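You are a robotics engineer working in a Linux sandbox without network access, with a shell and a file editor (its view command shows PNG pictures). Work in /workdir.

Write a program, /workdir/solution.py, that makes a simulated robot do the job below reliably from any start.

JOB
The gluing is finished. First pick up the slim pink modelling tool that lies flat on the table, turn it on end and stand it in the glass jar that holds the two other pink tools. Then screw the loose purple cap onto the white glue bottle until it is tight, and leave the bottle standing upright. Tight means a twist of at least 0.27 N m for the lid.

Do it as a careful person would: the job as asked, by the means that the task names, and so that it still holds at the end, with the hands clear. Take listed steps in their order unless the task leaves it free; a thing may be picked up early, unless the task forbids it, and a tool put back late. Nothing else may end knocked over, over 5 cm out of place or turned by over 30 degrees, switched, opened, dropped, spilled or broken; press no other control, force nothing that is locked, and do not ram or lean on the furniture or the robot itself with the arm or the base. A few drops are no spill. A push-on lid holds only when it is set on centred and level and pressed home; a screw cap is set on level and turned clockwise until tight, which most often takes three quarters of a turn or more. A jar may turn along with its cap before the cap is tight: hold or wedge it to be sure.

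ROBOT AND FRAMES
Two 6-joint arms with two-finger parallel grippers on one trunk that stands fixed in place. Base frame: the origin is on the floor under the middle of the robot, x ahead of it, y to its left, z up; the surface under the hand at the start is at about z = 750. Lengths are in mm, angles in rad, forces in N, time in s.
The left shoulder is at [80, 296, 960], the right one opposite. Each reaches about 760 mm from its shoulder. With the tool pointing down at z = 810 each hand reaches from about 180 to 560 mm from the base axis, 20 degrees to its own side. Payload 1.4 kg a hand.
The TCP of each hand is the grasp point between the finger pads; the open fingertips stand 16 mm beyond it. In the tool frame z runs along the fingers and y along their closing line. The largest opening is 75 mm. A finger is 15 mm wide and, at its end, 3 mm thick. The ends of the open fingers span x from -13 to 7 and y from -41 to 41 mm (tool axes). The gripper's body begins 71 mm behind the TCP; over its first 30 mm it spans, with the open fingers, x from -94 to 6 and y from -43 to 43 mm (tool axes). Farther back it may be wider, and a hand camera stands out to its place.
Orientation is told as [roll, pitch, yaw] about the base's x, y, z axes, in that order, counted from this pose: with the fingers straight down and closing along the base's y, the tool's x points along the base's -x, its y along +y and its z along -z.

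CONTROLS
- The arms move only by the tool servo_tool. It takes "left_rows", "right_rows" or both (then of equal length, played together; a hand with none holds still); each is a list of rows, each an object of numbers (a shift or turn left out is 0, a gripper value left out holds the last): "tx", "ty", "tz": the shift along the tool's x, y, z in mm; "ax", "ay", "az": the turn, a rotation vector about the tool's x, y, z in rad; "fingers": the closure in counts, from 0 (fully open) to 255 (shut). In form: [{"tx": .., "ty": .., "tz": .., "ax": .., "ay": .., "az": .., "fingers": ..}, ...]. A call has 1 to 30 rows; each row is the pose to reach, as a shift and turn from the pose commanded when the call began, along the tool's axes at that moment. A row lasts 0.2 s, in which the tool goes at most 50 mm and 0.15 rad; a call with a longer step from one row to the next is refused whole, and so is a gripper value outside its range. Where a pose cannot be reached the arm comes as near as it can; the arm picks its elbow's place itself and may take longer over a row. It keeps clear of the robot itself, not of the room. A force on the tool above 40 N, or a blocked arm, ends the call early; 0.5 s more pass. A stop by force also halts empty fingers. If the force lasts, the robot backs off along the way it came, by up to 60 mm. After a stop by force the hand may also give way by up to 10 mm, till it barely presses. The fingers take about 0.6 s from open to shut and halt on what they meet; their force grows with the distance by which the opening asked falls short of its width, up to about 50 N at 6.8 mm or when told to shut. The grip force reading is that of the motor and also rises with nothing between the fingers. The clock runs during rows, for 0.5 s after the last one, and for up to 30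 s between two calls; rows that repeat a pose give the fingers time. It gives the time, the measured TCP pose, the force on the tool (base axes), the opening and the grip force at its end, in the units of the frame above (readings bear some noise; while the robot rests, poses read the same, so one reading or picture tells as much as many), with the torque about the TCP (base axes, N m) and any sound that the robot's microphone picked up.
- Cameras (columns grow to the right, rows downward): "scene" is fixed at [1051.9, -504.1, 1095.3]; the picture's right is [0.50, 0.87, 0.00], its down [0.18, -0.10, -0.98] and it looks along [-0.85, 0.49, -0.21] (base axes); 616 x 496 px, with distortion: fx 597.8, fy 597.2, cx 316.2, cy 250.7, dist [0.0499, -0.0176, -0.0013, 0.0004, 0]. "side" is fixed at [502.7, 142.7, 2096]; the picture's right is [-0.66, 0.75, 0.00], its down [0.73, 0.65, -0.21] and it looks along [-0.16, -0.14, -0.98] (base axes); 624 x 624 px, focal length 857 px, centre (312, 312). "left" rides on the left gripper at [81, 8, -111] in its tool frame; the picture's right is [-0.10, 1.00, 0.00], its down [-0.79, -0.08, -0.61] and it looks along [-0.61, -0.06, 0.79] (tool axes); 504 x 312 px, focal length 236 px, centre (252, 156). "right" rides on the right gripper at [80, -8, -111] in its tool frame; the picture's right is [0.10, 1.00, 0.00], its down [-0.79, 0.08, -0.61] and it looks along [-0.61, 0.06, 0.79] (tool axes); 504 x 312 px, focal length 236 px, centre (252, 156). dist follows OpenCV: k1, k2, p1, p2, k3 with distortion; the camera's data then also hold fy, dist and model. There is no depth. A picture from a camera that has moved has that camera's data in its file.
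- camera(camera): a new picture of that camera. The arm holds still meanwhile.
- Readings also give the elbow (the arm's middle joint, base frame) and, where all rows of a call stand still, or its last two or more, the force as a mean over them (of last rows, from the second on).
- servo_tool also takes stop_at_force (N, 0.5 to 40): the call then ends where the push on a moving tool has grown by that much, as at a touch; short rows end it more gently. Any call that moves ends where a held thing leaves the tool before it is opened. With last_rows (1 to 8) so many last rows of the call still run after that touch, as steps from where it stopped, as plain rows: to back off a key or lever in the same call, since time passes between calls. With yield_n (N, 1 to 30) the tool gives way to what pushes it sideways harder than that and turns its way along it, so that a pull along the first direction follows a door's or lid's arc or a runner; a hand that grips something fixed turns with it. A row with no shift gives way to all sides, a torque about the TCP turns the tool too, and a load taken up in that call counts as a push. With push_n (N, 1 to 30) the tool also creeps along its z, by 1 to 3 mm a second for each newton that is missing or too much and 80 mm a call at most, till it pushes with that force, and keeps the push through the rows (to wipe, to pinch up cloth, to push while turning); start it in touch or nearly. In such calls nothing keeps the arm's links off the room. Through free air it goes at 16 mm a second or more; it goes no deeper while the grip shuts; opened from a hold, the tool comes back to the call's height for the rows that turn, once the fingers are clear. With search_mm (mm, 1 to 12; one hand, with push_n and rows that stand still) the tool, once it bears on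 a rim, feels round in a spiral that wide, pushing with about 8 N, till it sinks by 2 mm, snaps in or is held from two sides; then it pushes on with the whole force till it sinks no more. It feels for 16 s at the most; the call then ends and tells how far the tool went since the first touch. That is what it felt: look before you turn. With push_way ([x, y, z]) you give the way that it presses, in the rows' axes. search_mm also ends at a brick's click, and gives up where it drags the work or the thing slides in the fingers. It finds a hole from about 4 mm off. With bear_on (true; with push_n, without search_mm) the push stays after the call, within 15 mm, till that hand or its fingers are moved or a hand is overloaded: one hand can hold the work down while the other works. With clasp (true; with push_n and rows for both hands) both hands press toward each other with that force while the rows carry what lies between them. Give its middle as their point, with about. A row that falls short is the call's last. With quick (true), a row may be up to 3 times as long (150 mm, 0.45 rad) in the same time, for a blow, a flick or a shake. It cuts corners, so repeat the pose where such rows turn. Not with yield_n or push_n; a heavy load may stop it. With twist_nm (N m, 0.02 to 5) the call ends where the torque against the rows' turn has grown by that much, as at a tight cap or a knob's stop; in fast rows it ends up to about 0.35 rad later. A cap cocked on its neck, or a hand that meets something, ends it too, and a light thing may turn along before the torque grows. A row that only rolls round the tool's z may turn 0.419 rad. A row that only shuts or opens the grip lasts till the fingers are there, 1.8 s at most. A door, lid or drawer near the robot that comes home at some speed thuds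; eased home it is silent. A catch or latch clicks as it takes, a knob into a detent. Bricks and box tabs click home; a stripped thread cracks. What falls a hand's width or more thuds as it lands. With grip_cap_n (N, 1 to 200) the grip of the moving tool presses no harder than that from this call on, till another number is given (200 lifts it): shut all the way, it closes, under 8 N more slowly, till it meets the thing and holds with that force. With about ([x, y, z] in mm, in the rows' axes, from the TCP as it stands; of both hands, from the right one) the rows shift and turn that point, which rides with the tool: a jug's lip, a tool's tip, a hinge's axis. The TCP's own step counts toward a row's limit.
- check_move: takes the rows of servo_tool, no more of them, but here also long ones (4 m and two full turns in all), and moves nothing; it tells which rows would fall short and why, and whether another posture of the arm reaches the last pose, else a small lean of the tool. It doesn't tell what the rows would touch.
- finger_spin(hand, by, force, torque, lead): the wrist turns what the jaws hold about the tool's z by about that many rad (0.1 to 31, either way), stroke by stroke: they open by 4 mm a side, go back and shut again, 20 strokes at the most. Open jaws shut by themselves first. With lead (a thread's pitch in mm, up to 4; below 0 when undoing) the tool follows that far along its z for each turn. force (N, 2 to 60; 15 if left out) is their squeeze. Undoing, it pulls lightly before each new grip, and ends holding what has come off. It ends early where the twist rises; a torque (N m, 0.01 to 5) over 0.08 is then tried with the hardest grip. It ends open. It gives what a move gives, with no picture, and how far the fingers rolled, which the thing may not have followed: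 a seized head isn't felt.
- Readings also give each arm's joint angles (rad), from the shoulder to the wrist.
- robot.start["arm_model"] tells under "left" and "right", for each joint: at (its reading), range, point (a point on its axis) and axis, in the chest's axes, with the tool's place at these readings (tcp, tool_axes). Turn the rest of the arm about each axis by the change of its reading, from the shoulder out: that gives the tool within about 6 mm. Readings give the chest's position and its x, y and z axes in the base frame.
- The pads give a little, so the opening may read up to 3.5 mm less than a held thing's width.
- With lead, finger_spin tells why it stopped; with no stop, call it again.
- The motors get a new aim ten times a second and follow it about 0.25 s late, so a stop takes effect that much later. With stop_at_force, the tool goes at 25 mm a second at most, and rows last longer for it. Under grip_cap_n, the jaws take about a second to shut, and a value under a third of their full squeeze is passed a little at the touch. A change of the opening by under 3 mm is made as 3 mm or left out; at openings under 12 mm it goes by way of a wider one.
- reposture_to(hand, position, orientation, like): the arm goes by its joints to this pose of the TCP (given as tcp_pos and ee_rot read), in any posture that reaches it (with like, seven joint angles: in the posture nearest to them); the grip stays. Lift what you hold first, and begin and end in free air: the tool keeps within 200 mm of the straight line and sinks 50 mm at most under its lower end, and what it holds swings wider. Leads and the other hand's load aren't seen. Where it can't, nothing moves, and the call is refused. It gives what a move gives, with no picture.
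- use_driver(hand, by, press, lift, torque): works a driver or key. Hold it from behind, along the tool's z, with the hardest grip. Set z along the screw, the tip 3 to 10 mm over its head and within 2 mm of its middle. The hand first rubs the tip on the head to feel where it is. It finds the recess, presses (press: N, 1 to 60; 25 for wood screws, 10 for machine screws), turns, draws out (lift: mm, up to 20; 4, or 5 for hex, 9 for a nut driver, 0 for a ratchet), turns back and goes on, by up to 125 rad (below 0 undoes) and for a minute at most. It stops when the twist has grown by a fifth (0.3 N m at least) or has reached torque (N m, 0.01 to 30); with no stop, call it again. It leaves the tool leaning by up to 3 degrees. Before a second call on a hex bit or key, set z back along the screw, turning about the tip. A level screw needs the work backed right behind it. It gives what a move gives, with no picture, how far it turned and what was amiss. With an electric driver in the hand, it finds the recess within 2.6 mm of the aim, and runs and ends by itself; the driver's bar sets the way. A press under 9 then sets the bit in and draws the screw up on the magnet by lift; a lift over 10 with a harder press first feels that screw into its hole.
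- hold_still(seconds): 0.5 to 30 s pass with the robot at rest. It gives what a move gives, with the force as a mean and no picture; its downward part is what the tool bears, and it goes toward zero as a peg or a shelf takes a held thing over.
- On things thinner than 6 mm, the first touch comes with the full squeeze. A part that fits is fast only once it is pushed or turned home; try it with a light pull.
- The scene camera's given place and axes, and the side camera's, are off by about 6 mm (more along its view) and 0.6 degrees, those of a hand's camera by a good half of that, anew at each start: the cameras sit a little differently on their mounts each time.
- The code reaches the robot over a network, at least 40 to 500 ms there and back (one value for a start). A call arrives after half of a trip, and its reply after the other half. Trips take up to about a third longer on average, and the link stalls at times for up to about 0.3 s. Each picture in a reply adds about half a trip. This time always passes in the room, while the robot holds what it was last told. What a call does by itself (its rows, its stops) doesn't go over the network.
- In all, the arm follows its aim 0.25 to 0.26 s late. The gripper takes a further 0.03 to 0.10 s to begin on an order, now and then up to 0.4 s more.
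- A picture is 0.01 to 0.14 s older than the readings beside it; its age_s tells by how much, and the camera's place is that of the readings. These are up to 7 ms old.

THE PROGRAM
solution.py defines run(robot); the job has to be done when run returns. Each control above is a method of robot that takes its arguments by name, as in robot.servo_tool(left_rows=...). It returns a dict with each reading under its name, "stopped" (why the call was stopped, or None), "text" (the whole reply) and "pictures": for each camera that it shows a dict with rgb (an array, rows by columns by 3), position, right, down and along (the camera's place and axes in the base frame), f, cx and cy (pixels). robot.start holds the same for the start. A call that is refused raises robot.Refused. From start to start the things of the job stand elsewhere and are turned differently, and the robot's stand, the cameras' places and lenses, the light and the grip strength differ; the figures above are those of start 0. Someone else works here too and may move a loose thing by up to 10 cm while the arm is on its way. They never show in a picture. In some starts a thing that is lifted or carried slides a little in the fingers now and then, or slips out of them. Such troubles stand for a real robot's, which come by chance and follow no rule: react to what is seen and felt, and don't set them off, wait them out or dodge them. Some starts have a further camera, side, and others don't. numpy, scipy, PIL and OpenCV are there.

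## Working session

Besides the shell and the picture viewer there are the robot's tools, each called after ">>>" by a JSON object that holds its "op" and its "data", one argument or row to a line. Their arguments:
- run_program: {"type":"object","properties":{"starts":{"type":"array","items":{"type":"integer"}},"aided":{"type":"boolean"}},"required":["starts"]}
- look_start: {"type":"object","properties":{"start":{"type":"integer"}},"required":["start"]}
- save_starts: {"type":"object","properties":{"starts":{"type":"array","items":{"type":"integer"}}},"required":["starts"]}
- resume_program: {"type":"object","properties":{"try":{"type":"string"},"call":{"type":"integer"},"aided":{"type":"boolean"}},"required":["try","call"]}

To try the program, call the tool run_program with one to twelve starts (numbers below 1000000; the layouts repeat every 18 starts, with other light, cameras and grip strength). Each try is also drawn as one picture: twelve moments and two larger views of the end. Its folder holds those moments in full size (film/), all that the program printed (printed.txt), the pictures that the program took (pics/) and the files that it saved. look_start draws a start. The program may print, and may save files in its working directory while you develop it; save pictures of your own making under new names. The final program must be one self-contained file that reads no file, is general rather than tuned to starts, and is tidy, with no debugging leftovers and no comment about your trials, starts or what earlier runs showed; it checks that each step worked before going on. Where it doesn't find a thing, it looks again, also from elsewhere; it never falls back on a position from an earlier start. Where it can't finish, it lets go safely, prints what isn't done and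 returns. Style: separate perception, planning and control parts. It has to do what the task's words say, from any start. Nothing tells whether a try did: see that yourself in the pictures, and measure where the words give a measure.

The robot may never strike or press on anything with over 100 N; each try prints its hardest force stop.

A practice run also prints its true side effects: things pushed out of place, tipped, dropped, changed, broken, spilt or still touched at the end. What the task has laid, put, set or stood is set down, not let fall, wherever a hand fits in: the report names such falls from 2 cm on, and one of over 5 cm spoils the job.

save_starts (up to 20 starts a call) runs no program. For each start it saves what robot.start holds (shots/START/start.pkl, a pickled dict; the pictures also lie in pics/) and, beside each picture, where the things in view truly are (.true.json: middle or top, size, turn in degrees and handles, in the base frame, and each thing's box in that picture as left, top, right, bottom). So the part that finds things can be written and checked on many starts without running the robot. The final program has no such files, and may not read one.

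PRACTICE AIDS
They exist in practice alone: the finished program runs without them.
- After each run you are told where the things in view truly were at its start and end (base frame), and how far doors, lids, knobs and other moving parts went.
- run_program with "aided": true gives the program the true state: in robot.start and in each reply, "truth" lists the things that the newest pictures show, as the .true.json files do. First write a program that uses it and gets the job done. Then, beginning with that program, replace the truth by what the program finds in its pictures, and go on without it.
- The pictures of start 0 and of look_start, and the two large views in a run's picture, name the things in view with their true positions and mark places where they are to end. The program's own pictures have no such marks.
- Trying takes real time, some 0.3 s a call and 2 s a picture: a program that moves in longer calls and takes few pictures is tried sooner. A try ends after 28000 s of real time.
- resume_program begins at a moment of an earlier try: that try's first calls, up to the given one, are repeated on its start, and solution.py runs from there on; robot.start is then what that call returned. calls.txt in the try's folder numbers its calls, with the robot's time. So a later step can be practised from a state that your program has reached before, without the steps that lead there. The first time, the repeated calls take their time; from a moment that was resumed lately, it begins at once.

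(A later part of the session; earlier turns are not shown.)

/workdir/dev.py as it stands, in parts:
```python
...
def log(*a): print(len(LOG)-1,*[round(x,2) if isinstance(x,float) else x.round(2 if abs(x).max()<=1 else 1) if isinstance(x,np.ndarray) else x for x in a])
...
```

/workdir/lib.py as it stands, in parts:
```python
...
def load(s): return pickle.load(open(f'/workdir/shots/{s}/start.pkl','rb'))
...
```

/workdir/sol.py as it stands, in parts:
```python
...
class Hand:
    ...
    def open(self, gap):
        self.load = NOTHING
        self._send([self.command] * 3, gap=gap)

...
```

>>> {"op": "run_program", "data": {
  "starts": [8,22,21,23,28,33,25,26],
  "aided": true
}}

```text
start 8: the program ran to its end; ended at 827 s after 419 calls; force stops 0; side effects: none; picture: runs/027_start8/film.png
truly, at the start (base frame, mm): spoon modelling tool middle [501.0, -53.0, 754.0], turned 78.0 degrees; tool jar top [540.0, 61.0, 756.0], turned 111.0 degrees; glue bottle middle [461.0, 234.0, 826.0], turned 177.0 degrees; paint brush middle [341.0, 194.0, 837.0], turned 90.0 degrees; paint brush middle [334.0, 150.0, 838.0], turned 91.0 degrees; paint brush middle [376.0, 165.0, 837.0], turned 90.0 degrees; brush cup middle [350.0, 170.0, 795.0], turned 90.0 degrees; banding wheel plate middle [385.0, 335.0, 800.0], turned to -0.0 degrees (shut 0.0, open 360.0); banding wheel middle [385.0, 335.0, 770.0], turned 90.0 degrees; clear plastic bag middle [402.0, -232.0, 770.0]; lid middle [420.0, 110.0, 759.0], turned 90.0 degrees; white clay ball middle [397.0, -256.0, 772.0]; lid middle [545.0, -210.0, 969.0], turned 130.0 degrees; blue paint pot lid middle [522.0, 312.0, 779.0], turned 90.0 degrees; yellow paint pot lid middle [535.0,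 200.0, 779.0], turned 90.0 degrees; blue paint pot middle [522.0, 312.0, 765.0], turned 90.0 degrees
truly, at the end (base frame, mm): spoon modelling tool middle [520.0, 69.0, 837.0], turned 115.0 degrees; tool jar top [540.0, 61.0, 756.0], turned 111.0 degrees; glue bottle middle [460.0, 238.0, 826.0], turned 170.0 degrees; lid middle [460.0, 238.0, 897.0], turned 37.0 degrees; banding wheel plate middle [385.0, 335.0, 800.0], turned to -0.0 degrees (shut 0.0, open 360.0); paint brush middle [341.0, 194.0, 837.0], turned 90.0 degrees; resin lamp middle [405.0, 560.0, 795.0], turned 90.0 degrees; lid middle [545.0, -210.0, 969.0], turned 130.0 degrees; banding wheel middle [385.0, 335.0, 770.0], turned 90.0 degrees; paint brush middle [376.0, 165.0, 837.0], turned 90.0 degrees; resin lamp button middle [440.0, 610.0, 843.0], slid to -0.0 (shut 0.0, open 2.0); clear plastic bag middle [402.0, -232.0, 770.0]; paint brush middle [334.0, 150.0, 838.0], turned 91.0 degrees; white clay ball middle [397.0, -256.0, 772.0]; resin lamp drawer middle [442.0, 560.0, 774.0], slid to 0.0 (shut 0.0, open 100.0); brush cup middle [350.0, 170.0, 795.0], turned 90.0 degrees
truly, parts that move: banding wheel plate turns from 0 (shut) to 360 (open) degrees: -0 at the start, -0 to -0 on the way, -0 at the end; resin lamp button slides from 0 (shut) to 2 (open) mm: -0 at the start, -0 to -0 on the way, -0 at the end; resin lamp drawer slides from 0 (shut) to 100 (open) mm: 0 at the start, 0 to 0 on the way, 0 at the end; pink booklet cover turns from 0 (shut) to 178 (open) degrees: -0 at the start, -0 to -0 on the way, -0 at the end
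cpu 175 []

start 22: the program ran to its end; ended at 1554 s after 743 calls; force stops 0; side effects: none; picture: runs/027_start22/film.png
truly, at the start (base frame, mm): spoon modelling tool middle [451.0, -103.0, 754.0], turned 78.0 degrees; tool jar top [490.0, 11.0, 756.0], turned 111.0 degrees; glue bottle middle [415.0, 177.0, 826.0], turned -121.0 degrees; paint brush middle [291.0, 144.0, 837.0], turned 90.0 degrees; paint brush middle [326.0, 115.0, 837.0], turned 90.0 degrees; paint brush middle [284.0, 100.0, 838.0], turned 91.0 degrees; brush cup middle [300.0, 120.0, 795.0], turned 90.0 degrees; banding wheel plate middle [335.0, 285.0, 800.0], turned to -0.0 degrees (shut 0.0, open 360.0); lid middle [495.0, -260.0, 969.0], turned 130.0 degrees; clear plastic bag middle [352.0, -282.0, 770.0]; white clay ball middle [347.0, -306.0, 772.0]; banding wheel middle [335.0, 285.0, 770.0], turned 90.0 degrees; lid middle [370.0, 60.0, 759.0], turned 90.0 degrees; yellow paint pot lid middle [485.0, 150.0, 779.0], turned 90.0 degrees; blue paint pot lid middle [472.0, 262.0, 779.0], turned 90.0 degrees; water bottle middle [495.0, -260.0, 862.0], turned 130.0 degrees
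truly, at the end (base frame, mm): spoon modelling tool middle [489.0, -5.0, 835.0], turned -41.0 degrees; tool jar top [490.0, 12.0, 756.0], turned 112.0 degrees; glue bottle middle [414.0, 178.0, 826.0], turned -126.0 degrees; lid middle [495.0, -260.0, 969.0], turned 130.0 degrees; resin lamp middle [355.0, 510.0, 795.0], turned 90.0 degrees; resin lamp button middle [390.0, 560.0, 843.0], slid to -0.0 (shut 0.0, open 2.0); banding wheel plate middle [335.0, 285.0, 800.0], turned to -0.0 degrees (shut 0.0, open 360.0); lid middle [414.0, 178.0, 898.0], turned 177.0 degrees; clear plastic bag middle [352.0, -282.0, 770.0]; white clay ball middle [347.0, -306.0, 772.0]; resin lamp drawer middle [392.0, 510.0, 774.0], slid to 0.0 (shut 0.0, open 100.0); water bottle middle [495.0, -260.0, 862.0], turned 130.0 degrees; banding wheel middle [335.0, 285.0, 770.0], turned 90.0 degrees; resin pot lid middle [478.0, 391.0, 779.0], turned 90.0 degrees; paint brush middle [291.0, 144.0, 837.0], turned 90.0 degrees; resin pot middle [478.0, 391.0, 765.0], turned 90.0 degrees
truly, parts that move: banding wheel plate turns from 0 (shut) to 360 (open) degrees: -0 at the start, -0 to -0 on the way, -0 at the end; resin lamp button slides from 0 (shut) to 2 (open) mm: -0 at the start, -0 to -0 on the way, -0 at the end; resin lamp drawer slides from 0 (shut) to 100 (open) mm: 0 at the start, 0 to 0 on the way, 0 at the end; pink booklet cover turns from 0 (shut) to 178 (open) degrees: -0 at the start, -0 to -0 on the way, -0 at the end
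cpu 266 ['Setback: the right arm stopped: stopped in row 6 (right hand): the held thing left the too', 'Setback: the left arm stopped: stopped in row 7 (left hand): the held thing left the tool;', 'Setback: the left arm stopped: stopped in row 7 (left hand): the held thing left the tool;']

start 21: the program ran to its end; ended at 1060 s after 504 calls; force stops 0; side effects: none; picture: runs/027_start21/film.png
truly, at the start (base frame, mm): spoon modelling tool middle [501.0, -103.0, 754.0], turned 78.0 degrees; tool jar top [540.0, 11.0, 756.0], turned 111.0 degrees; glue bottle middle [448.0, 157.0, 826.0], turned 158.0 degrees; paint brush middle [341.0, 144.0, 837.0], turned 90.0 degrees; paint brush middle [334.0, 101.0, 838.0], turned 91.0 degrees; paint brush middle [375.0, 116.0, 837.0], turned 90.0 degrees; brush cup middle [350.0, 120.0, 795.0], turned 90.0 degrees; clear plastic bag middle [402.0, -282.0, 770.0]; white clay ball middle [397.0, -306.0, 772.0]; banding wheel plate middle [385.0, 285.0, 800.0], turned to -0.0 degrees (shut 0.0, open 360.0); lid middle [545.0, -260.0, 969.0], turned 130.0 degrees; banding wheel middle [385.0, 285.0, 770.0], turned 90.0 degrees; toothpick middle [295.0, -35.0, 751.0], turned 88.0 degrees; lid middle [420.0, 60.0, 759.0], turned 90.0 degrees; water bottle middle [545.0, -260.0, 862.0], turned 130.0 degrees; pink booklet cover middle [330.0, -189.0, 753.0], turned to -0.0 degrees (shut 0.0, open 178.0)
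truly, at the end (base frame, mm): spoon modelling tool middle [540.0, -6.0, 835.0], turned -36.0 degrees; tool jar top [540.0, 11.0, 756.0], turned 111.0 degrees; glue bottle middle [447.0, 161.0, 826.0], turned 157.0 degrees; lid middle [545.0, -260.0, 969.0], turned 130.0 degrees; resin lamp middle [405.0, 510.0, 795.0], turned 90.0 degrees; banding wheel plate middle [385.0, 285.0, 800.0], turned to -0.0 degrees (shut 0.0, open 360.0); clear plastic bag middle [402.0, -282.0, 770.0]; lid middle [447.0, 161.0, 898.0], turned 24.0 degrees; white clay ball middle [397.0, -306.0, 772.0]; resin lamp drawer middle [442.0, 510.0, 774.0], slid to 0.0 (shut 0.0, open 100.0); banding wheel middle [385.0, 285.0, 770.0], turned 90.0 degrees; paint brush middle [341.0, 144.0, 837.0], turned 90.0 degrees; water bottle middle [545.0, -260.0, 862.0], turned 130.0 degrees; resin pot lid middle [528.0, 391.0, 779.0], turned 90.0 degrees; paint brush middle [375.0, 116.0, 837.0], turned 90.0 degrees; resin pot middle [528.0, 391.0, 765.0], turned 90.0 degrees
truly, parts that move: banding wheel plate turns from 0 (shut) to 360 (open) degrees: -0 at the start, -0 to -0 on the way, -0 at the end; pink booklet cover turns from 0 (shut) to 178 (open) degrees: -0 at the start, -0 to -0 on the way, -0 at the end; resin lamp button slides from 0 (shut) to 2 (open) mm: -0 at the start, -0 to -0 on the way, -0 at the end; resin lamp drawer slides from 0 (shut) to 100 (open) mm: 0 at the start, 0 to 0 on the way, 0 at the end
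cpu 208 ['Setback: the right arm stopped: stopped in row 8 (right hand): the held thing left the too']

start 23: the program ran to its end; ended at 1516 s after 730 calls; force stops 0; side effects: none; picture: runs/027_start23/film.png
truly, at the start (base frame, mm): spoon modelling tool middle [551.0, -103.0, 754.0], turned 78.0 degrees; tool jar top [590.0, 11.0, 756.0], turned 111.0 degrees; glue bottle middle [492.0, 168.0, 826.0], turned 6.0 degrees; paint brush middle [391.0, 144.0, 837.0], turned 90.0 degrees; paint brush middle [384.0, 101.0, 838.0], turned 91.0 degrees; paint brush middle [425.0, 116.0, 837.0], turned 90.0 degrees; brush cup middle [400.0, 120.0, 795.0], turned 90.0 degrees; banding wheel plate middle [435.0, 285.0, 800.0], turned to -0.0 degrees (shut 0.0, open 360.0); clear plastic bag middle [452.0, -282.0, 770.0]; banding wheel middle [435.0, 285.0, 770.0], turned 90.0 degrees; white clay ball middle [447.0, -306.0, 772.0]; lid middle [470.0, 60.0, 759.0], turned 90.0 degrees; toothpick middle [345.0, -35.0, 751.0], turned 88.0 degrees; magenta clay pendant middle [381.0, -55.0, 755.0], turned 108.0 degrees; lid middle [595.0, -260.0, 969.0], turned 130.0 degrees; pink booklet cover middle [380.0, -189.0, 753.0], turned to -0.0 degrees (shut 0.0, open 178.0)
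truly, at the end (base frame, mm): spoon modelling tool middle [594.0, 2.0, 830.0], turned -1.0 degrees; tool jar top [590.0, 11.0, 756.0], turned 111.0 degrees; glue bottle middle [486.0, 166.0, 826.0], turned 2.0 degrees; resin lamp middle [455.0, 510.0, 795.0], turned 90.0 degrees; banding wheel plate middle [435.0, 285.0, 800.0], turned to -0.0 degrees (shut 0.0, open 360.0); clear plastic bag middle [452.0, -282.0, 770.0]; resin lamp button middle [490.0, 560.0, 843.0], slid to -0.0 (shut 0.0, open 2.0); white clay ball middle [447.0, -306.0, 772.0]; lid middle [595.0, -260.0, 969.0], turned 130.0 degrees; lid middle [486.0, 166.0, 897.0], turned 37.0 degrees; paint brush middle [391.0, 144.0, 837.0], turned 90.0 degrees; banding wheel middle [435.0, 285.0, 770.0], turned 90.0 degrees; resin lamp drawer middle [492.0, 510.0, 774.0], slid to 0.0 (shut 0.0, open 100.0); pink booklet cover middle [380.0, -189.0, 753.0], turned to -0.0 degrees (shut 0.0, open 178.0); pink booklet middle [380.0, -188.0, 751.0], turned -74.0 degrees; paint brush middle [384.0, 101.0, 838.0], turned 91.0 degrees
truly, parts that move: banding wheel plate turns from 0 (shut) to 360 (open) degrees: -0 at the start, -0 to -0 on the way, -0 at the end; pink booklet cover turns from 0 (shut) to 178 (open) degrees: -0 at the start, -0 to -0 on the way, -0 at the end; resin lamp button slides from 0 (shut) to 2 (open) mm: -0 at the start, -0 to -0 on the way, -0 at the end; resin lamp drawer slides from 0 (shut) to 100 (open) mm: 0 at the start, 0 to 0 on the way, 0 at the end
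cpu 281 ['Setback: the left arm stopped: out of reach', 'Setback: the left arm stopped: stopped in row 7 (left hand): the held thing left the tool;', 'Setback: the left arm stopped: out of reach']

start 28: the program ran to its end; ended at 903 s after 461 calls; force stops 0; side effects: none; picture: runs/027_start28/film.png
truly, at the start (base frame, mm): spoon modelling tool middle [551.0, -53.0, 754.0], turned 78.0 degrees; tool jar top [590.0, 61.0, 756.0], turned 111.0 degrees; glue bottle middle [509.0, 195.0, 826.0], turned -123.0 degrees; paint brush middle [391.0, 194.0, 837.0], turned 90.0 degrees; paint brush middle [384.0, 150.0, 838.0], turned 91.0 degrees; paint brush middle [426.0, 165.0, 837.0], turned 90.0 degrees; brush cup middle [400.0, 170.0, 795.0], turned 90.0 degrees; banding wheel plate middle [435.0, 335.0, 800.0], turned to -0.0 degrees (shut 0.0, open 360.0); banding wheel middle [435.0, 335.0, 770.0], turned 90.0 degrees; lid middle [470.0, 110.0, 759.0], turned 90.0 degrees; clear plastic bag middle [452.0, -232.0, 770.0]; white clay ball middle [447.0, -256.0, 772.0]; toothpick middle [345.0, 15.0, 751.0], turned 88.0 degrees; blue paint pot lid middle [572.0, 312.0, 779.0], turned 90.0 degrees; yellow paint pot lid middle [585.0, 200.0, 779.0], turned 90.0 degrees; ink pad lid middle [452.0, -625.0, 764.0], turned to -0.0 degrees (shut 0.0, open 175.0)
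truly, at the end (base frame, mm): spoon modelling tool middle [590.0, 47.0, 830.0], turned -15.0 degrees; tool jar top [589.0, 61.0, 756.0], turned 112.0 degrees; glue bottle middle [507.0, 201.0, 826.0], turned -125.0 degrees; banding wheel plate middle [435.0, 335.0, 800.0], turned to -0.0 degrees (shut 0.0, open 360.0); paint brush middle [391.0, 194.0, 837.0], turned 90.0 degrees; lid middle [507.0, 201.0, 897.0], turned 36.0 degrees; resin lamp middle [455.0, 560.0, 795.0], turned 90.0 degrees; banding wheel middle [435.0, 335.0, 770.0], turned 90.0 degrees; paint brush middle [384.0, 150.0, 838.0], turned 91.0 degrees; clear plastic bag middle [452.0, -232.0, 770.0]; paint brush middle [426.0, 165.0, 837.0], turned 90.0 degrees; resin lamp button middle [490.0, 610.0, 843.0], slid to -0.0 (shut 0.0, open 2.0); lid middle [595.0, -210.0, 969.0], turned 130.0 degrees; white clay ball middle [447.0, -256.0, 772.0]; brush cup middle [400.0, 170.0, 795.0], turned 90.0 degrees; resin lamp drawer middle [492.0, 560.0, 774.0], slid to 0.0 (shut 0.0, open 100.0)
truly, parts that move: banding wheel plate turns from 0 (shut) to 360 (open) degrees: -0 at the start, -0 to -0 on the way, -0 at the end; ink pad lid turns from 0 (shut) to 175 (open) degrees: -0 at the start, -0 to -0 on the way, -0 at the end; resin lamp button slides from 0 (shut) to 2 (open) mm: -0 at the start, -0 to -0 on the way, -0 at the end; resin lamp drawer slides from 0 (shut) to 100 (open) mm: 0 at the start, 0 to 0 on the way, 0 at the end; pink booklet cover turns from 0 (shut) to 178 (open) degrees: -0 at the start, -0 to -0 on the way, -0 at the end
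cpu 167 []

start 33: the program ran to its end; ended at 922 s after 423 calls; force stops 0; side effects: none; picture: runs/027_start33/film.png
truly, at the start (base frame, mm): spoon modelling tool middle [501.0, -153.0, 754.0], turned 78.0 degrees; tool jar top [540.0, -39.0, 756.0], turned 111.0 degrees; glue bottle middle [462.0, 91.0, 826.0], turned -135.0 degrees; paint brush middle [334.0, 51.0, 838.0], turned 91.0 degrees; paint brush middle [341.0, 94.0, 837.0], turned 90.0 degrees; paint brush middle [376.0, 66.0, 837.0], turned 90.0 degrees; brush cup middle [350.0, 70.0, 795.0], turned 90.0 degrees; clear plastic bag middle [402.0, -332.0, 770.0]; banding wheel plate middle [385.0, 235.0, 800.0], turned to -0.0 degrees (shut 0.0, open 360.0); white clay ball middle [397.0, -356.0, 772.0]; lid middle [420.0, 10.0, 759.0], turned 90.0 degrees; toothpick middle [295.0, -85.0, 751.0], turned 88.0 degrees; lid middle [545.0, -310.0, 969.0], turned 130.0 degrees; banding wheel middle [385.0, 235.0, 770.0], turned 90.0 degrees; magenta clay pendant middle [331.0, -105.0, 755.0], turned 108.0 degrees; pendant cord end middle [308.0, -131.0, 751.0]
truly, at the end (base frame, mm): spoon modelling tool middle [544.0, -49.0, 830.0], turned 4.0 degrees; tool jar top [539.0, -37.0, 756.0], turned 112.0 degrees; glue bottle middle [458.0, 93.0, 826.0], turned -137.0 degrees; lid middle [545.0, -310.0, 969.0], turned 130.0 degrees; resin lamp middle [405.0, 460.0, 795.0], turned 90.0 degrees; resin lamp button middle [440.0, 510.0, 843.0], slid to -0.0 (shut 0.0, open 2.0); clear plastic bag middle [402.0, -332.0, 770.0]; white clay ball middle [397.0, -356.0, 772.0]; banding wheel plate middle [385.0, 235.0, 800.0], turned to -0.0 degrees (shut 0.0, open 360.0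); resin lamp drawer middle [442.0, 460.0, 774.0], slid to 0.0 (shut 0.0, open 100.0); water bottle middle [545.0, -310.0, 862.0], turned 130.0 degrees; pink booklet cover middle [330.0, -239.0, 753.0], turned to -0.0 degrees (shut 0.0, open 178.0); pink booklet middle [330.0, -238.0, 751.0], turned -74.0 degrees; banding wheel middle [385.0, 235.0, 770.0], turned 90.0 degrees; resin pot lid middle [528.0, 341.0, 779.0], turned 90.0 degrees; paint brush middle [341.0, 94.0, 837.0], turned 90.0 degrees
truly, parts that move: banding wheel plate turns from 0 (shut) to 360 (open) degrees: -0 at the start, -0 to -0 on the way, -0 at the end; resin lamp drawer slides from 0 (shut) to 100 (open) mm: 0 at the start, 0 to 0 on the way, 0 at the end; pink booklet cover turns from 0 (shut) to 178 (open) degrees: -0 at the start, -0 to -0 on the way, -0 at the end; resin lamp button slides from 0 (shut) to 2 (open) mm: -0 at the start, -0 to -0 on the way, -0 at the end
cpu 163 []

start 25: the program ran to its end; ended at 867 s after 459 calls; force stops 0; side effects: none; picture: runs/027_start25/film.png
truly, at the start (base frame, mm): spoon modelling tool middle [501.0, -103.0, 754.0], turned 78.0 degrees; tool jar top [540.0, 11.0, 756.0], turned 111.0 degrees; glue bottle middle [473.0, 184.0, 826.0], turned -178.0 degrees; paint brush middle [341.0, 144.0, 837.0], turned 90.0 degrees; paint brush middle [334.0, 100.0, 838.0], turned 91.0 degrees; paint brush middle [376.0, 115.0, 837.0], turned 90.0 degrees; brush cup middle [350.0, 120.0, 795.0], turned 90.0 degrees; banding wheel plate middle [385.0, 285.0, 800.0], turned to -0.0 degrees (shut 0.0, open 360.0); clear plastic bag middle [402.0, -282.0, 770.0]; lid middle [420.0, 60.0, 759.0], turned 90.0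 degrees; banding wheel middle [385.0, 285.0, 770.0], turned 90.0 degrees; white clay ball middle [397.0, -306.0, 772.0]; lid middle [545.0, -260.0, 969.0], turned 130.0 degrees; toothpick middle [295.0, -35.0, 751.0], turned 88.0 degrees; yellow paint pot lid middle [535.0, 150.0, 779.0], turned 90.0 degrees; ball modelling tool middle [537.0, 16.0, 825.0], turned 116.0 degrees
truly, at the end (base frame, mm): spoon modelling tool middle [543.0, 2.0, 830.0], turned -7.0 degrees; tool jar top [540.0, 11.0, 756.0], turned 111.0 degrees; glue bottle middle [478.0, 183.0, 826.0], turned -177.0 degrees; resin lamp middle [405.0, 510.0, 795.0], turned 90.0 degrees; lid middle [545.0, -260.0, 969.0], turned 130.0 degrees; banding wheel plate middle [385.0, 285.0, 800.0], turned to -0.0 degrees (shut 0.0, open 360.0); resin lamp button middle [440.0, 560.0, 843.0], slid to -0.0 (shut 0.0, open 2.0); clear plastic bag middle [402.0, -282.0, 770.0]; lid middle [478.0, 183.0, 898.0], turned -176.0 degrees; white clay ball middle [397.0, -306.0, 772.0]; banding wheel middle [385.0, 285.0, 770.0], turned 90.0 degrees; paint brush middle [341.0, 144.0, 837.0], turned 90.0 degrees; resin lamp drawer middle [442.0, 510.0, 774.0], slid to 0.0 (shut 0.0, open 100.0); water bottle middle [545.0, -260.0, 862.0], turned 130.0 degrees; resin pot lid middle [528.0, 391.0, 779.0], turned 90.0 degrees; paint brush middle [376.0, 115.0, 837.0], turned 90.0 degrees
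truly, parts that move: banding wheel plate turns from 0 (shut) to 360 (open) degrees: -0 at the start, -0 to -0 on the way, -0 at the end; resin lamp button slides from 0 (shut) to 2 (open) mm: -0 at the start, -0 to -0 on the way, -0 at the end; resin lamp drawer slides from 0 (shut) to 100 (open) mm: 0 at the start, 0 to 0 on the way, 0 at the end; pink booklet cover turns from 0 (shut) to 178 (open) degrees: -0 at the start, -0 to -0 on the way, -0 at the end
cpu 160 []

start 26: the program ran to its end; ended at 779 s after 411 calls; force stops 0; side effects: none; picture: runs/027_start26/film.png
truly, at the start (base frame, mm): spoon modelling tool middle [501.0, -53.0, 754.0], turned 78.0 degrees; tool jar top [540.0, 61.0, 756.0], turned 111.0 degrees; glue bottle middle [461.0, 234.0, 826.0], turned 177.0 degrees; paint brush middle [341.0, 194.0, 837.0], turned 90.0 degrees; paint brush middle [334.0, 150.0, 838.0], turned 91.0 degrees; paint brush middle [376.0, 165.0, 837.0], turned 90.0 degrees; banding wheel plate middle [385.0, 335.0, 800.0], turned to -0.0 degrees (shut 0.0, open 360.0); brush cup middle [350.0, 170.0, 795.0], turned 90.0 degrees; banding wheel middle [385.0, 335.0, 770.0], turned 90.0 degrees; clear plastic bag middle [402.0, -232.0, 770.0]; white clay ball middle [397.0, -256.0, 772.0]; lid middle [420.0, 110.0, 759.0], turned 90.0 degrees; lid middle [545.0, -210.0, 969.0], turned 130.0 degrees; blue paint pot lid middle [522.0, 312.0, 779.0], turned 90.0 degrees; yellow paint pot lid middle [535.0, 200.0, 779.0], turned 90.0 degrees; blue paint pot middle [522.0, 312.0, 765.0], turned 90.0 degrees
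truly, at the end (base frame, mm): spoon modelling tool middle [540.0, 49.0, 830.0], turned -16.0 degrees; tool jar top [540.0, 61.0, 756.0], turned 111.0 degrees; glue bottle middle [463.0, 237.0, 826.0], turned 169.0 degrees; lid middle [463.0, 237.0, 898.0], turned 41.0 degrees; banding wheel plate middle [385.0, 335.0, 800.0], turned to -0.0 degrees (shut 0.0, open 360.0); paint brush middle [341.0, 194.0, 837.0], turned 90.0 degrees; resin lamp middle [405.0, 560.0, 795.0], turned 90.0 degrees; lid middle [545.0, -210.0, 969.0], turned 130.0 degrees; banding wheel middle [385.0, 335.0, 770.0], turned 90.0 degrees; resin lamp button middle [440.0, 610.0, 843.0], slid to -0.0 (shut 0.0, open 2.0); paint brush middle [376.0, 165.0, 837.0], turned 90.0 degrees; clear plastic bag middle [402.0, -232.0, 770.0]; paint brush middle [334.0, 150.0, 838.0], turned 91.0 degrees; white clay ball middle [397.0, -256.0, 772.0]; resin lamp drawer middle [442.0, 560.0, 774.0], slid to 0.0 (shut 0.0, open 100.0); resin pot lid middle [528.0, 441.0, 779.0], turned 90.0 degrees
truly, parts that move: banding wheel plate turns from 0 (shut) to 360 (open) degrees: -0 at the start, -0 to -0 on the way, -0 at the end; resin lamp button slides from 0 (shut) to 2 (open) mm: -0 at the start, -0 to -0 on the way, -0 at the end; resin lamp drawer slides from 0 (shut) to 100 (open) mm: 0 at the start, 0 to 0 on the way, 0 at the end; pink booklet cover turns from 0 (shut) to 178 (open) degrees: -0 at the start, -0 to -0 on the way, -0 at the end
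cpu 162 []
```

```bash
cd /workdir; cut -c1-260 runs/027_start23/full.txt | grep -v ' dab '
```

```text
68 SURVEY [ 556.  -100.2  754.2] [595.6  13.3 862.2] [475.5  61.  750. ] [499.2 169.4 902.6] False 432 [0.15 0.03 0.08 0.01 0.61 0.3  0.96]
68 plan [1.5 5.8 4.3 4.8 8.8] [  1. -36.   0.  -6.] [-20. -80.   0.]
77 down [-1.2 -0.5  1.2] [3.4, 1.1, 5.6]
78 closed 8.0 [-2.5 -0.5  0.4]
85 plan [5.9 5.9] [  1.  36.  -3. -12.] None
97 down [-0.5  0.2  2.1] [-4.1, -0.9, 3.0]
98 closed 7.8 [4.1 2.6 1. ]
99 insertion room 18.38
109 errors [  4.5  -1.2 -12.8] [  0.4   0.4 -12.8] [0.2 1.2 0.5]
115 in [  0.4  -1.4 -12.5] [-3.0, -1.6, 2.0]
185 SURVEY None [595.5  13.  862.1] [475.5  61.1 750. ] [499.  169.3 902.8] False 393 [0.15 0.04 0.08 0.02 0.3  0.29 0.73]
185 pick [ -20. -110.  105.]
188 cap [478.   58.9 750. ]
190 cap [478.8  59.9 750. ]
198 taken 0.68 28.8 [-5. -0. 23.]
204 over [-1.9  0.2 24.1] [500.7 166.1 903.7] glu[492,168,826]y6t0 lid[483,194,926]y-49t1
210 rim [-3.3 -2.3  2.3]
218 run 27.6 [ 10. -30. 105.]
226 capped [499.9 168.9 906.6] glu[494,168,826]y6t0 lid[494,168,900]y-49t0
229 capped [500.6 171.1 906.6] glu[494,168,826]y6t0 lid[494,168,900]y-49t0
237 twist 0.07 [ 2.  -0.2 -4.1] [-1.7, 0.0, 20.1]
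241 capped [500.6 170.3 906.6] glu[494,168,826]y6t0 lid[494,168,899]y-154t0
249 twist 0.04 [ 1.2 -0.3 -4.2] [-1.1, 0.6, 21.3]
253 capped [497.4 173.1 906.6] glu[490,170,826]y5t0 lid[490,170,898]y100t0
253 tighten [   0. -108.    0.] [14.  14.5 14. ] [ 53.8 -20.   85.   20. ]
257 capped [499.3 169.7 906.6] glu[490,170,826]y5t0 lid[490,170,898]y100t0
259 capped [498.8 166.7 906.6] glu[490,170,826]y5t0 lid[490,170,898]y100t0
288 carried [-0.68 -0.41  0.42] glu[488,68,827]y5t0 lid[488,68,898]y100t0
291 band [ 6.4 13.8 -2.9]
294 held 52.1 [-0.6  0.2 -1.2]
301 tw 0.09/-0.07 0.06/-0.00 0.09/0.06 0.07/0.03 0.06/-0.05 0.00/-0.00 glu[489,68,827]y5t0 lid[488,67,898]y80t0
312 tw 0.06/-0.00 0.07/-0.00 0.06/0.05 0.09/-0.00 0.14/0.03 0.22/0.08 glu[490,68,827]y5t0 lid[489,67,898]y60t0
327 tw 0.25/0.13 0.33/0.23 0.39/0.31 0.48/0.38 0.50/0.39 0.54/0.39 glu[491,67,827]y4t0 lid[491,67,898]y41t0
Setback: the left arm stopped: out of reach
400 SURVEY None [595.1  13.2 862.5] None [498.7  68.8 902.3] True 296 [0.11 0.04 0.09 0.02 0.3  0.29 0.64]
400 tighten [-24. -48.   0.] [16.   4.2  4.2] [ 37.7 -20.   80.   20. ]
407 capped [499.9  65.8 902.3] glu[491,67,826]y4t0 lid[491,67,898]y42t0
410 capped [499.6  65.3 902.3] glu[491,67,826]y4t0 lid[491,67,898]y42t0
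Setback: the left arm stopped: stopped in row 7 (left hand): the held thing left the tool; the commanded pose is now the measured one
495 SURVEY None [595.4  13.2 862.3] None [476.6  30.6 903.1] True 412 [0.11 0.04 0.09 0.02 0.3  0.28 0.73]
495 tighten [0. 0. 0.] [16.8  4.6  4.6] [ 38.4 -20.   80.   20. ]
498 capped [477.5  27.5 903.1] glu[469,29,826]y5t0 lid[469,29,898]y43t0
500 capped [477.6  27.  903.1] glu[469,29,826]y5t0 lid[469,29,898]y43t0
509 band [18.5 16.6  2.4]
517 held 51.9 [-0.2  0.7 -1.9]
520 tw 0.37/0.24 0.53/0.42 glu[473,28,827]y3t1 lid[472,28,898]y38t1
Setback: the left arm stopped: out of reach
593 SURVEY None [595.4  13.3 862.2] None [480.9  31.  902.7] True 369 [0.12 0.04 0.09 0.02 0.31 0.3  0.63]
593 tighten [0. 0. 0.] [16.4  4.5  4.5] [ 38.2 -20.   85.   20. ]
600 capped [482.   28.7 902.7] glu[473,29,826]y4t0 lid[473,29,898]y40t0
604 capped [482.4  28.4 902.7] glu[473,29,826]y4t0 lid[473,29,898]y40t0
613 band [12.7 11.   1.7]
621 held 52.5 [-0.27  0.63 -0.38]
624 tw 0.48/0.35 0.78/0.62 glu[477,25,827]y1t1 lid[477,25,898]y35t1
658 carried [-0.54 -0.78  0.35] glu[485,167,827]y2t1 lid[485,168,898]y37t1
730 SURVEY None [595.6  13.1 862.1] None [493.9 167.8 901.4] True 358 [0.11 0.04 0.09 0.02 0.31 0.3  0.65]
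{'tool': [0.96, 0.96, 0.96, 0.97, 0.91], 'jar': [0.6], 'cap': [0.81, 0.77, 0.49], 'bottle': [0.88], 'capped bottle': [0.56, 0.58, 0.44, 0.42, 0.73, 0.7, 0.82, 0.87, 0.82, 0.78, 0.86, 0.77], "bottle's band": [0.4, 0.33, 0.34]}
```

```bash
cd /workdir && for s in 8 22 21 28 33 25 26; do echo == $s; grep -E ' tw ' runs/027_start$s/full.txt | sed -E 's/^([0-9]+) tw.*(( [-0-9.]+\/[-0-9.]+){5}) ([a-z].*)/\1 \2 \4/' | cut -c1-200; tail -1 runs/027_start$s/full.txt | sed 's/np.float64//g' | cut -c1-400; done
```

```text
== 8
294  0.09/0.07 0.12/0.02 0.11/0.04 0.14/0.03 0.11/-0.00 glu[441,127,827]y174t0 lid[441,127,898]y72t0
313  0.36/0.20 0.46/0.27 0.46/0.31 0.52/0.39 0.49/0.36 glu[443,127,827]y171t1 lid[442,127,898]y42t1
324 tw 0.37/0.29 0.52/0.38 0.57/0.45 glu[443,128,827]y169t0 lid[443,128,898]y36t1
{'tool': [0.96, 0.97, 0.96, 0.96, 0.89], 'jar': [0.67], 'cap': [0.8, 0.73, 0.74], 'bottle': [1.04], 'capped bottle': [0.43, 0.44, 0.52, 0.5, 0.97, 0.95], "bottle's band": [0.43]}
== 22
623  0.06/-0.01 0.09/-0.01 0.07/0.02 0.08/-0.06 0.08/-0.01 glu[389,64,827]y-125t1 lid[388,64,898]y-155t1
639  0.37/0.22 0.44/0.26 0.45/0.32 0.53/0.35 0.56/0.47 glu[390,63,827]y-126t1 lid[390,63,898]y176t1
{'tool': [0.96, 0.96, 0.95, 0.96, 0.96, 0.95, 0.89], 'jar': [0.57], 'cap': [0.71, 0.64, 0.51, 0.31], 'bottle': [0.68, 0.7], 'capped bottle': [0.37, 0.38, 0.31, 0.29, 0.66, 0.6, 0.83, 0.76, 0.83, 0.8], "bottle's band": [0.42]}
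== 21
387  0.03/0.04 0.04/-0.02 0.13/0.05 0.09/-0.00 0.09/0.04 glu[445,62,827]y157t0 lid[445,62,898]y51t0
406  0.34/0.20 0.41/0.27 0.47/0.38 0.52/0.36 0.54/0.41 glu[447,62,827]y156t0 lid[448,62,898]y23t0
{'tool': [0.94, 0.96, 0.96, 0.97, 0.96, 0.95, 0.94], 'jar': [0.52], 'cap': [0.78, 0.73, 0.74], 'bottle': [0.69], 'capped bottle': [0.44, 0.45, 0.32, 0.28, 0.81, 0.74], "bottle's band": [0.44]}
== 28
311  0.04/0.05 0.08/-0.03 0.04/0.08 0.09/-0.00 0.07/0.03 glu[473,107,827]y-124t1 lid[472,107,898]y78t1
323  0.07/-0.01 0.06/-0.01 0.08/0.01 0.11/-0.01 0.17/0.06 glu[474,107,827]y-125t1 lid[473,107,898]y59t0
338  0.29/0.15 0.34/0.21 0.42/0.25 0.45/0.37 0.53/0.38 glu[474,107,827]y-125t0 lid[474,107,898]y40t0
350 tw 0.47/0.33 0.53/0.39 0.82/0.65 glu[476,107,827]y-126t0 lid[476,107,898]y34t0
{'tool': [0.95, 0.97, 0.96, 0.97, 0.92], 'jar': [0.48], 'cap': [0.81, 0.72, 0.52], 'bottle': [0.7], 'capped bottle': [0.51, 0.59, 0.57, 0.42, 0.85, 0.79], "bottle's band": [0.44]}
== 33
294  0.06/0.01 0.06/-0.02 0.09/-0.04 0.04/-0.02 0.04/-0.01 glu[437,22,827]y-136t0 lid[437,22,898]y79t0
307  0.10/0.02 0.07/0.02 0.03/0.03 0.13/-0.00 0.21/0.04 glu[438,22,827]y-137t0 lid[438,22,898]y59t0
319  0.33/0.16 0.34/0.26 0.40/0.31 0.45/0.40 0.50/0.39 glu[440,22,827]y-138t1 lid[440,21,898]y39t1
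326 tw 0.50/0.39 0.70/0.55 glu[441,21,827]y-138t0 lid[441,21,898]y35t0
{'tool': [0.96, 0.97, 0.97, 0.96, 0.89], 'jar': [0.6], 'cap': [0.77, 0.7, 0.79], 'bottle': [0.92], 'capped bottle': [0.5, 0.52, 0.6, 0.55, 0.93, 0.91], "bottle's band": [0.43]}
== 25
325  0.07/-0.04 0.09/-0.00 0.06/0.02 0.10/-0.02 0.07/-0.01 glu[421,51,827]y-177t0 lid[421,51,898]y-148t0
344  0.36/0.16 0.39/0.24 0.47/0.27 0.55/0.37 0.54/0.40 glu[423,51,827]y-178t0 lid[423,51,898]y-176t0
{'tool': [0.97, 0.97, 0.96, 0.97, 0.81], 'jar': [0.64], 'cap': [0.62, 0.58, 0.54], 'bottle': [0.66], 'capped bottle': [0.43, 0.42, 0.49, 0.5, 0.96, 0.94], "bottle's band": [0.43]}
== 26
284  0.05/0.02 0.12/-0.00 0.08/-0.01 0.08/-0.05 0.09/-0.02 glu[444,133,827]y176t0 lid[444,133,898]y77t0
300  0.40/0.20 0.40/0.28 0.46/0.30 0.49/0.30 0.41/0.28 glu[447,132,827]y169t1 lid[446,132,898]y47t1
311 tw 0.41/0.32 0.53/0.37 0.55/0.45 glu[447,132,827]y168t0 lid[447,132,898]y40t0
{'tool': [0.96, 0.95, 0.96, 0.95, 0.88], 'jar': [0.48], 'cap': [0.75, 0.67, 0.59], 'bottle': [0.66], 'capped bottle': [0.41, 0.42, 0.4, 0.33, 0.87, 0.84], "bottle's band": [0.43]}
```

```bash
cd /workdir && python3 - <<'P'
import pickle,numpy as np
np.set_printoptions(precision=3,suppress=True,linewidth=170)
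L=pickle.load(open('runs/027_start23/log.pkl','rb'))
for i,(k,kw,r) in enumerate(L):
    if k=='servo_tool' and ('out of reach' in r['text'] or r['stopped']):
        print(i,k,[x for x in kw if 'rows' in x],len(list(kw.values())[0]));print(r['text'][:700]);
        for j in (i-2,i-1,i):
            rr=L[j][2]
            if 'left_joint angles' in rr: print(j,L[j][0],rr['left_joint angles'],rr['left_finger_gap'],rr['right_finger_gap'])
print(L[0][2]['arm_model']['left']['range'])
P
```

```text
328 servo_tool ['left_rows'] 3
time: 707.6
left_tcp_pos: [492.2, 65.8, 910.1]
left_ee_rot: [0.019, 0.325, 1.203]
left_wrist_force: [-0.7, -0.6, 0.5]
left_mean force: [0.1, -0.14, 0.23]
left_torque: [0.01, 0.0, 0.0]
left_finger_gap: 41.4
left_finger_force: 0.1
left_joint angles: [0.304, 1.014, 0.0, 0.686, 1.484, 1.248, 1.497]
left_elbow: [293.2, 227.1, 1099.0]
left hand out of reach, approached as far as the arm can: row 1 (row 1: the arm can't take that pose from this posture; short by 0.0 mm and 0.07 rad)
right_tcp_pos: [497.5, 72.1, 829.8]
right_ee_rot: [-0.072, -1.321, 0.988]
right_wrist_force: [-0.9, -0.4, 1.9]
right_mean force: [-0.47, -0.56, 1.19]
right_torque: [-0.01, 0.12, -0.11]
right_finger_gap: 51.9
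right_finge
326 servo_tool [0.305, 1.016, 0.0, 0.684, 1.487, 1.25, 1.487] 28.3 51.9
328 servo_tool [0.304, 1.014, 0.0, 0.686, 1.484, 1.248, 1.497] 41.4 51.9
424 servo_tool ['left_rows'] 7
time: 909.2
left_tcp_pos: [471.0, 21.9, 930.1]
left_ee_rot: [-0.024, 0.335, 1.435]
left_wrist_force: [-0.8, 0.0, 0.2]
left_torque: [-0.01, 0.02, 0.0]
left_finger_gap: 0.0
left_finger_force: 29.5
left_joint angles: [0.408, 0.737, 0.0, 1.112, 1.176, 1.257, 1.866]
left_elbow: [241.1, 221.1, 1156.1]
right_tcp_pos: [288.9, -400.6, 1064.3]
right_ee_rot: [-0.025, -0.3, -0.354]
right_wrist_force: [0.2, 0.7, -0.3]
right_torque: [-0.04, -0.01, -0.02]
right_finger_gap: 0.0
right_finger_force: 43.5
right_joint angles: [-0.4, -0.14, 0.0, 1.606, 1.375, 1.581, -0.044]
right_elbow: [45.1, -293.0, 1221.1]
left joints allow a turn about the tool's z of: [1.222, -0.175]
chest position: [0.0, 0.0, 960.1]
chest 
422 servo_tool [0.374, 0.764, 0.0, 1.108, 1.203, 1.255, 1.826] 28.6 0.0
423 servo_tool [0.375, 0.768, 0.0, 1.077, 1.223, 1.265, 1.831] 28.6 0.0
424 servo_tool [0.408, 0.737, 0.0, 1.112, 1.176, 1.257, 1.866] 0.0 0.0
521 servo_tool ['left_rows'] 3
time: 1110.6
left_tcp_pos: [478.1, 28.2, 905.9]
left_ee_rot: [0.002, 0.319, 1.377]
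left_wrist_force: [1.2, -0.3, 1.0]
left_mean force: [0.19, 0.08, -0.24]
left_torque: [-0.01, 0.13, -0.09]
left_finger_gap: 41.4
left_finger_force: 0.0
left_joint angles: [0.391, 0.833, 0.0, 1.033, 1.211, 1.257, 1.777]
left_elbow: [259.0, 218.1, 1138.0]
left hand out of reach, approached as far as the arm can: row 1 (row 1: the arm can't take that pose from this posture; short by 0.0 mm and 0.087 rad)
right_tcp_pos: [486.6, 37.0, 822.6]
right_ee_rot: [-0.119, -1.213, 0.782]
right_wrist_force: [-3.1, -2.4, 2.3]
right_mean force: [-3.18, -1.59, 2.69]
right_torque: [-0.03, -0.14, -0.01]
right_finger_gap: 51.9
righ
519 servo_tool [0.394, 0.833, 0.0, 1.033, 1.225, 1.257, 1.761] 28.6 51.7
521 servo_tool [0.391, 0.833, 0.0, 1.033, 1.211, 1.257, 1.777] 41.4 51.9
[[-2.58309, 3.01942], [-1.53589, 2.05949], [0.0, 0.0], [0.03491, 3.05433], [-1.53589, 1.53589], [0.03491, 3.10669], [-2.05949, 2.05949]]
```

```bash
cd /workdir && cut -c1-220 runs/027_start22/full.txt | grep -v ' dab ' | grep -v ' tw '
```

```text
68 SURVEY [448.2 -98.6 754.2] [486.2  14.6 862.4] [366.9  61.3 750. ] [412.4 178.6 902.2] False 781 [0.2  0.03 0.11 0.02 0.66 0.3  0.96]
68 plan [-4.5  5.7  8.1  7.1  4.1] [  1. -36.   0. -12.] [-30. -80.   0.]
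77 down [ 0.4  0.3 -3. ] [1.4, 1.3, 4.3]
78 closed 7.8 [ 1.9  0.9 -3.5]
Setback: the right arm stopped: stopped in row 6 (right hand): the held thing left the tool; the commanded pose is now the measured one
149 SURVEY [ 426.6 -138.9  754.2] [485.9  14.2 862.4] [367.   61.3 750. ] [412.3 178.4 902.4] False 779 [0.2  0.03 0.11 0.02 0.66 0.28 0.97]
149 plan [-2.8 11.9  9.2 12.  12. ] [1. 0. 0. 0.] [-10. -30.   0.]
158 down [-1.3 -0.4 -3.1] [-3.9, -1.8, 3.4]
159 closed 7.3 [-0.9 -0.1 -3.3]
166 plan [11.2 11.2] [ 1. 36. -3. -6.] None
177 down [-0.1  0.3 -2.7] [0.6, 0.4, 2.9]
178 closed 8.0 [-0.5 -0.4 -3.6]
179 insertion room 18.62
187 errors [-13.5   1.1   6. ] [-6.1 -1.3  5.3] [ 0.6 -1.2 -1.7]
194 in [ 0.9 -0.5 -4.6] [-1.1, -1.6, 2.9]
264 SURVEY None [485.8  15.3 862.8] [366.9  61.2 750. ] [412.1 178.2 902.9] False 361 [0.19 0.03 0.11 0.02 0.28 0.22 0.52]
264 pick [-10. -95. -95.]
267 cap [371.8  57.2 750. ]
269 cap [372.2  57.1 750. ]
282 taken -1.09 28.8 [-3.6  0.  19.9]
286 over [-2.7  0.  20.1] [414.9 177.  901.9] glu[415,177,826]y-121t0 lid[410,152,932]y91t1
293 rim [10.4 -2.6  1.4]
332 over [-1.1  0.5 20.4] [413.9 176.8 903.3] glu[415,178,826]y-121t0 lid[413,150,928]y86t2
337 rim [6.2 1.5 2.6]
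362 run 35.36 [  0. -30. 105.]
368 capped [414.1 177.9 905.8] glu[416,177,826]y-122t0 lid[416,177,900]y86t0
374 capped [414.5 177.9 905.8] glu[416,177,826]y-122t0 lid[416,177,900]y86t0
379 twist 0.05 [-0.1 -0.  -4.9] [1.8, -1.2, 20.0]
383 capped [414.7 178.3 905.8] glu[416,177,826]y-123t0 lid[416,177,899]y-19t0
391 twist 0.09 [-0.6 -0.9 -2.8] [1.0, -0.5, 21.2]
395 capped [414.8 178.3 905.8] glu[416,177,826]y-124t0 lid[416,177,898]y-125t0
395 tighten [ -24. -108.    0.] [18.4 14.5 14.5] [ 62.2 -30.   75.   30. ]
403 capped [414.5 176.5 905.8] glu[416,177,826]y-124t0 lid[416,177,898]y-125t0
409 capped [414.5 175.7 905.8] glu[416,177,826]y-124t0 lid[416,177,898]y-125t0
Setback: the left arm stopped: stopped in row 7 (left hand): the held thing left the tool; the commanded pose is now the measured one
492 SURVEY None [486.2  15.3 862.5] None [400.9 121.4 902.2] True 490 [0.11 0.03 0.1  0.02 0.27 0.22 0.52]
492 tighten [-12. -60.   0.] [16.2 14.6 14.6] [ 54.7 -30.   70.   30. ]
494 capped [402.4 118.1 902.2] glu[403,120,826]y-125t0 lid[403,120,898]y-126t0
496 capped [402.7 117.9 902.2] glu[403,120,826]y-125t0 lid[403,120,898]y-126t0
Setback: the left arm stopped: stopped in row 7 (left hand): the held thing left the tool; the commanded pose is now the measured one
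580 SURVEY None [486.3  15.3 862.5] None [390.7  87.5 902.2] True 472 [0.11 0.03 0.11 0.02 0.28 0.23 0.52]
580 tighten [  0. -24.   0.] [16.1 14.6 14.6] [ 54.7 -30.   70.   30. ]
582 capped [392.3  84.2 902.2] glu[392,86,826]y-124t0 lid[392,86,898]y-126t0
586 capped [392.7  84.4 902.2] glu[392,86,826]y-124t0 lid[392,86,898]y-126t0
599 carried [-1.5 -0.3  0.2] glu[388,66,827]y-124t1 lid[387,66,898]y-126t1
602 band [ 3.1 13.1  0.7]
612 held 53.3 [ 0.25 -0.56 -0.53]
671 carried [-0.68 -0.05  0.38] glu[412,179,827]y-126t1 lid[411,180,898]y177t1
743 SURVEY None [486.   15.1 862.5] None [410.8 179.1 901.7] True 486 [0.12 0.03 0.1  0.02 0.28 0.23 0.52]
{'tool': [0.96, 0.96, 0.95, 0.96, 0.96, 0.95, 0.89], 'jar': [0.57], 'cap': [0.71, 0.64, 0.51, 0.31], 'bottle': [0.68, 0.7], 'capped bottle': [0.37, 0.38, 0.31, 0.29, 0.66, 0.6, 0.83, 0.76, 0.83, 0.8], "bottle's band": [0
```

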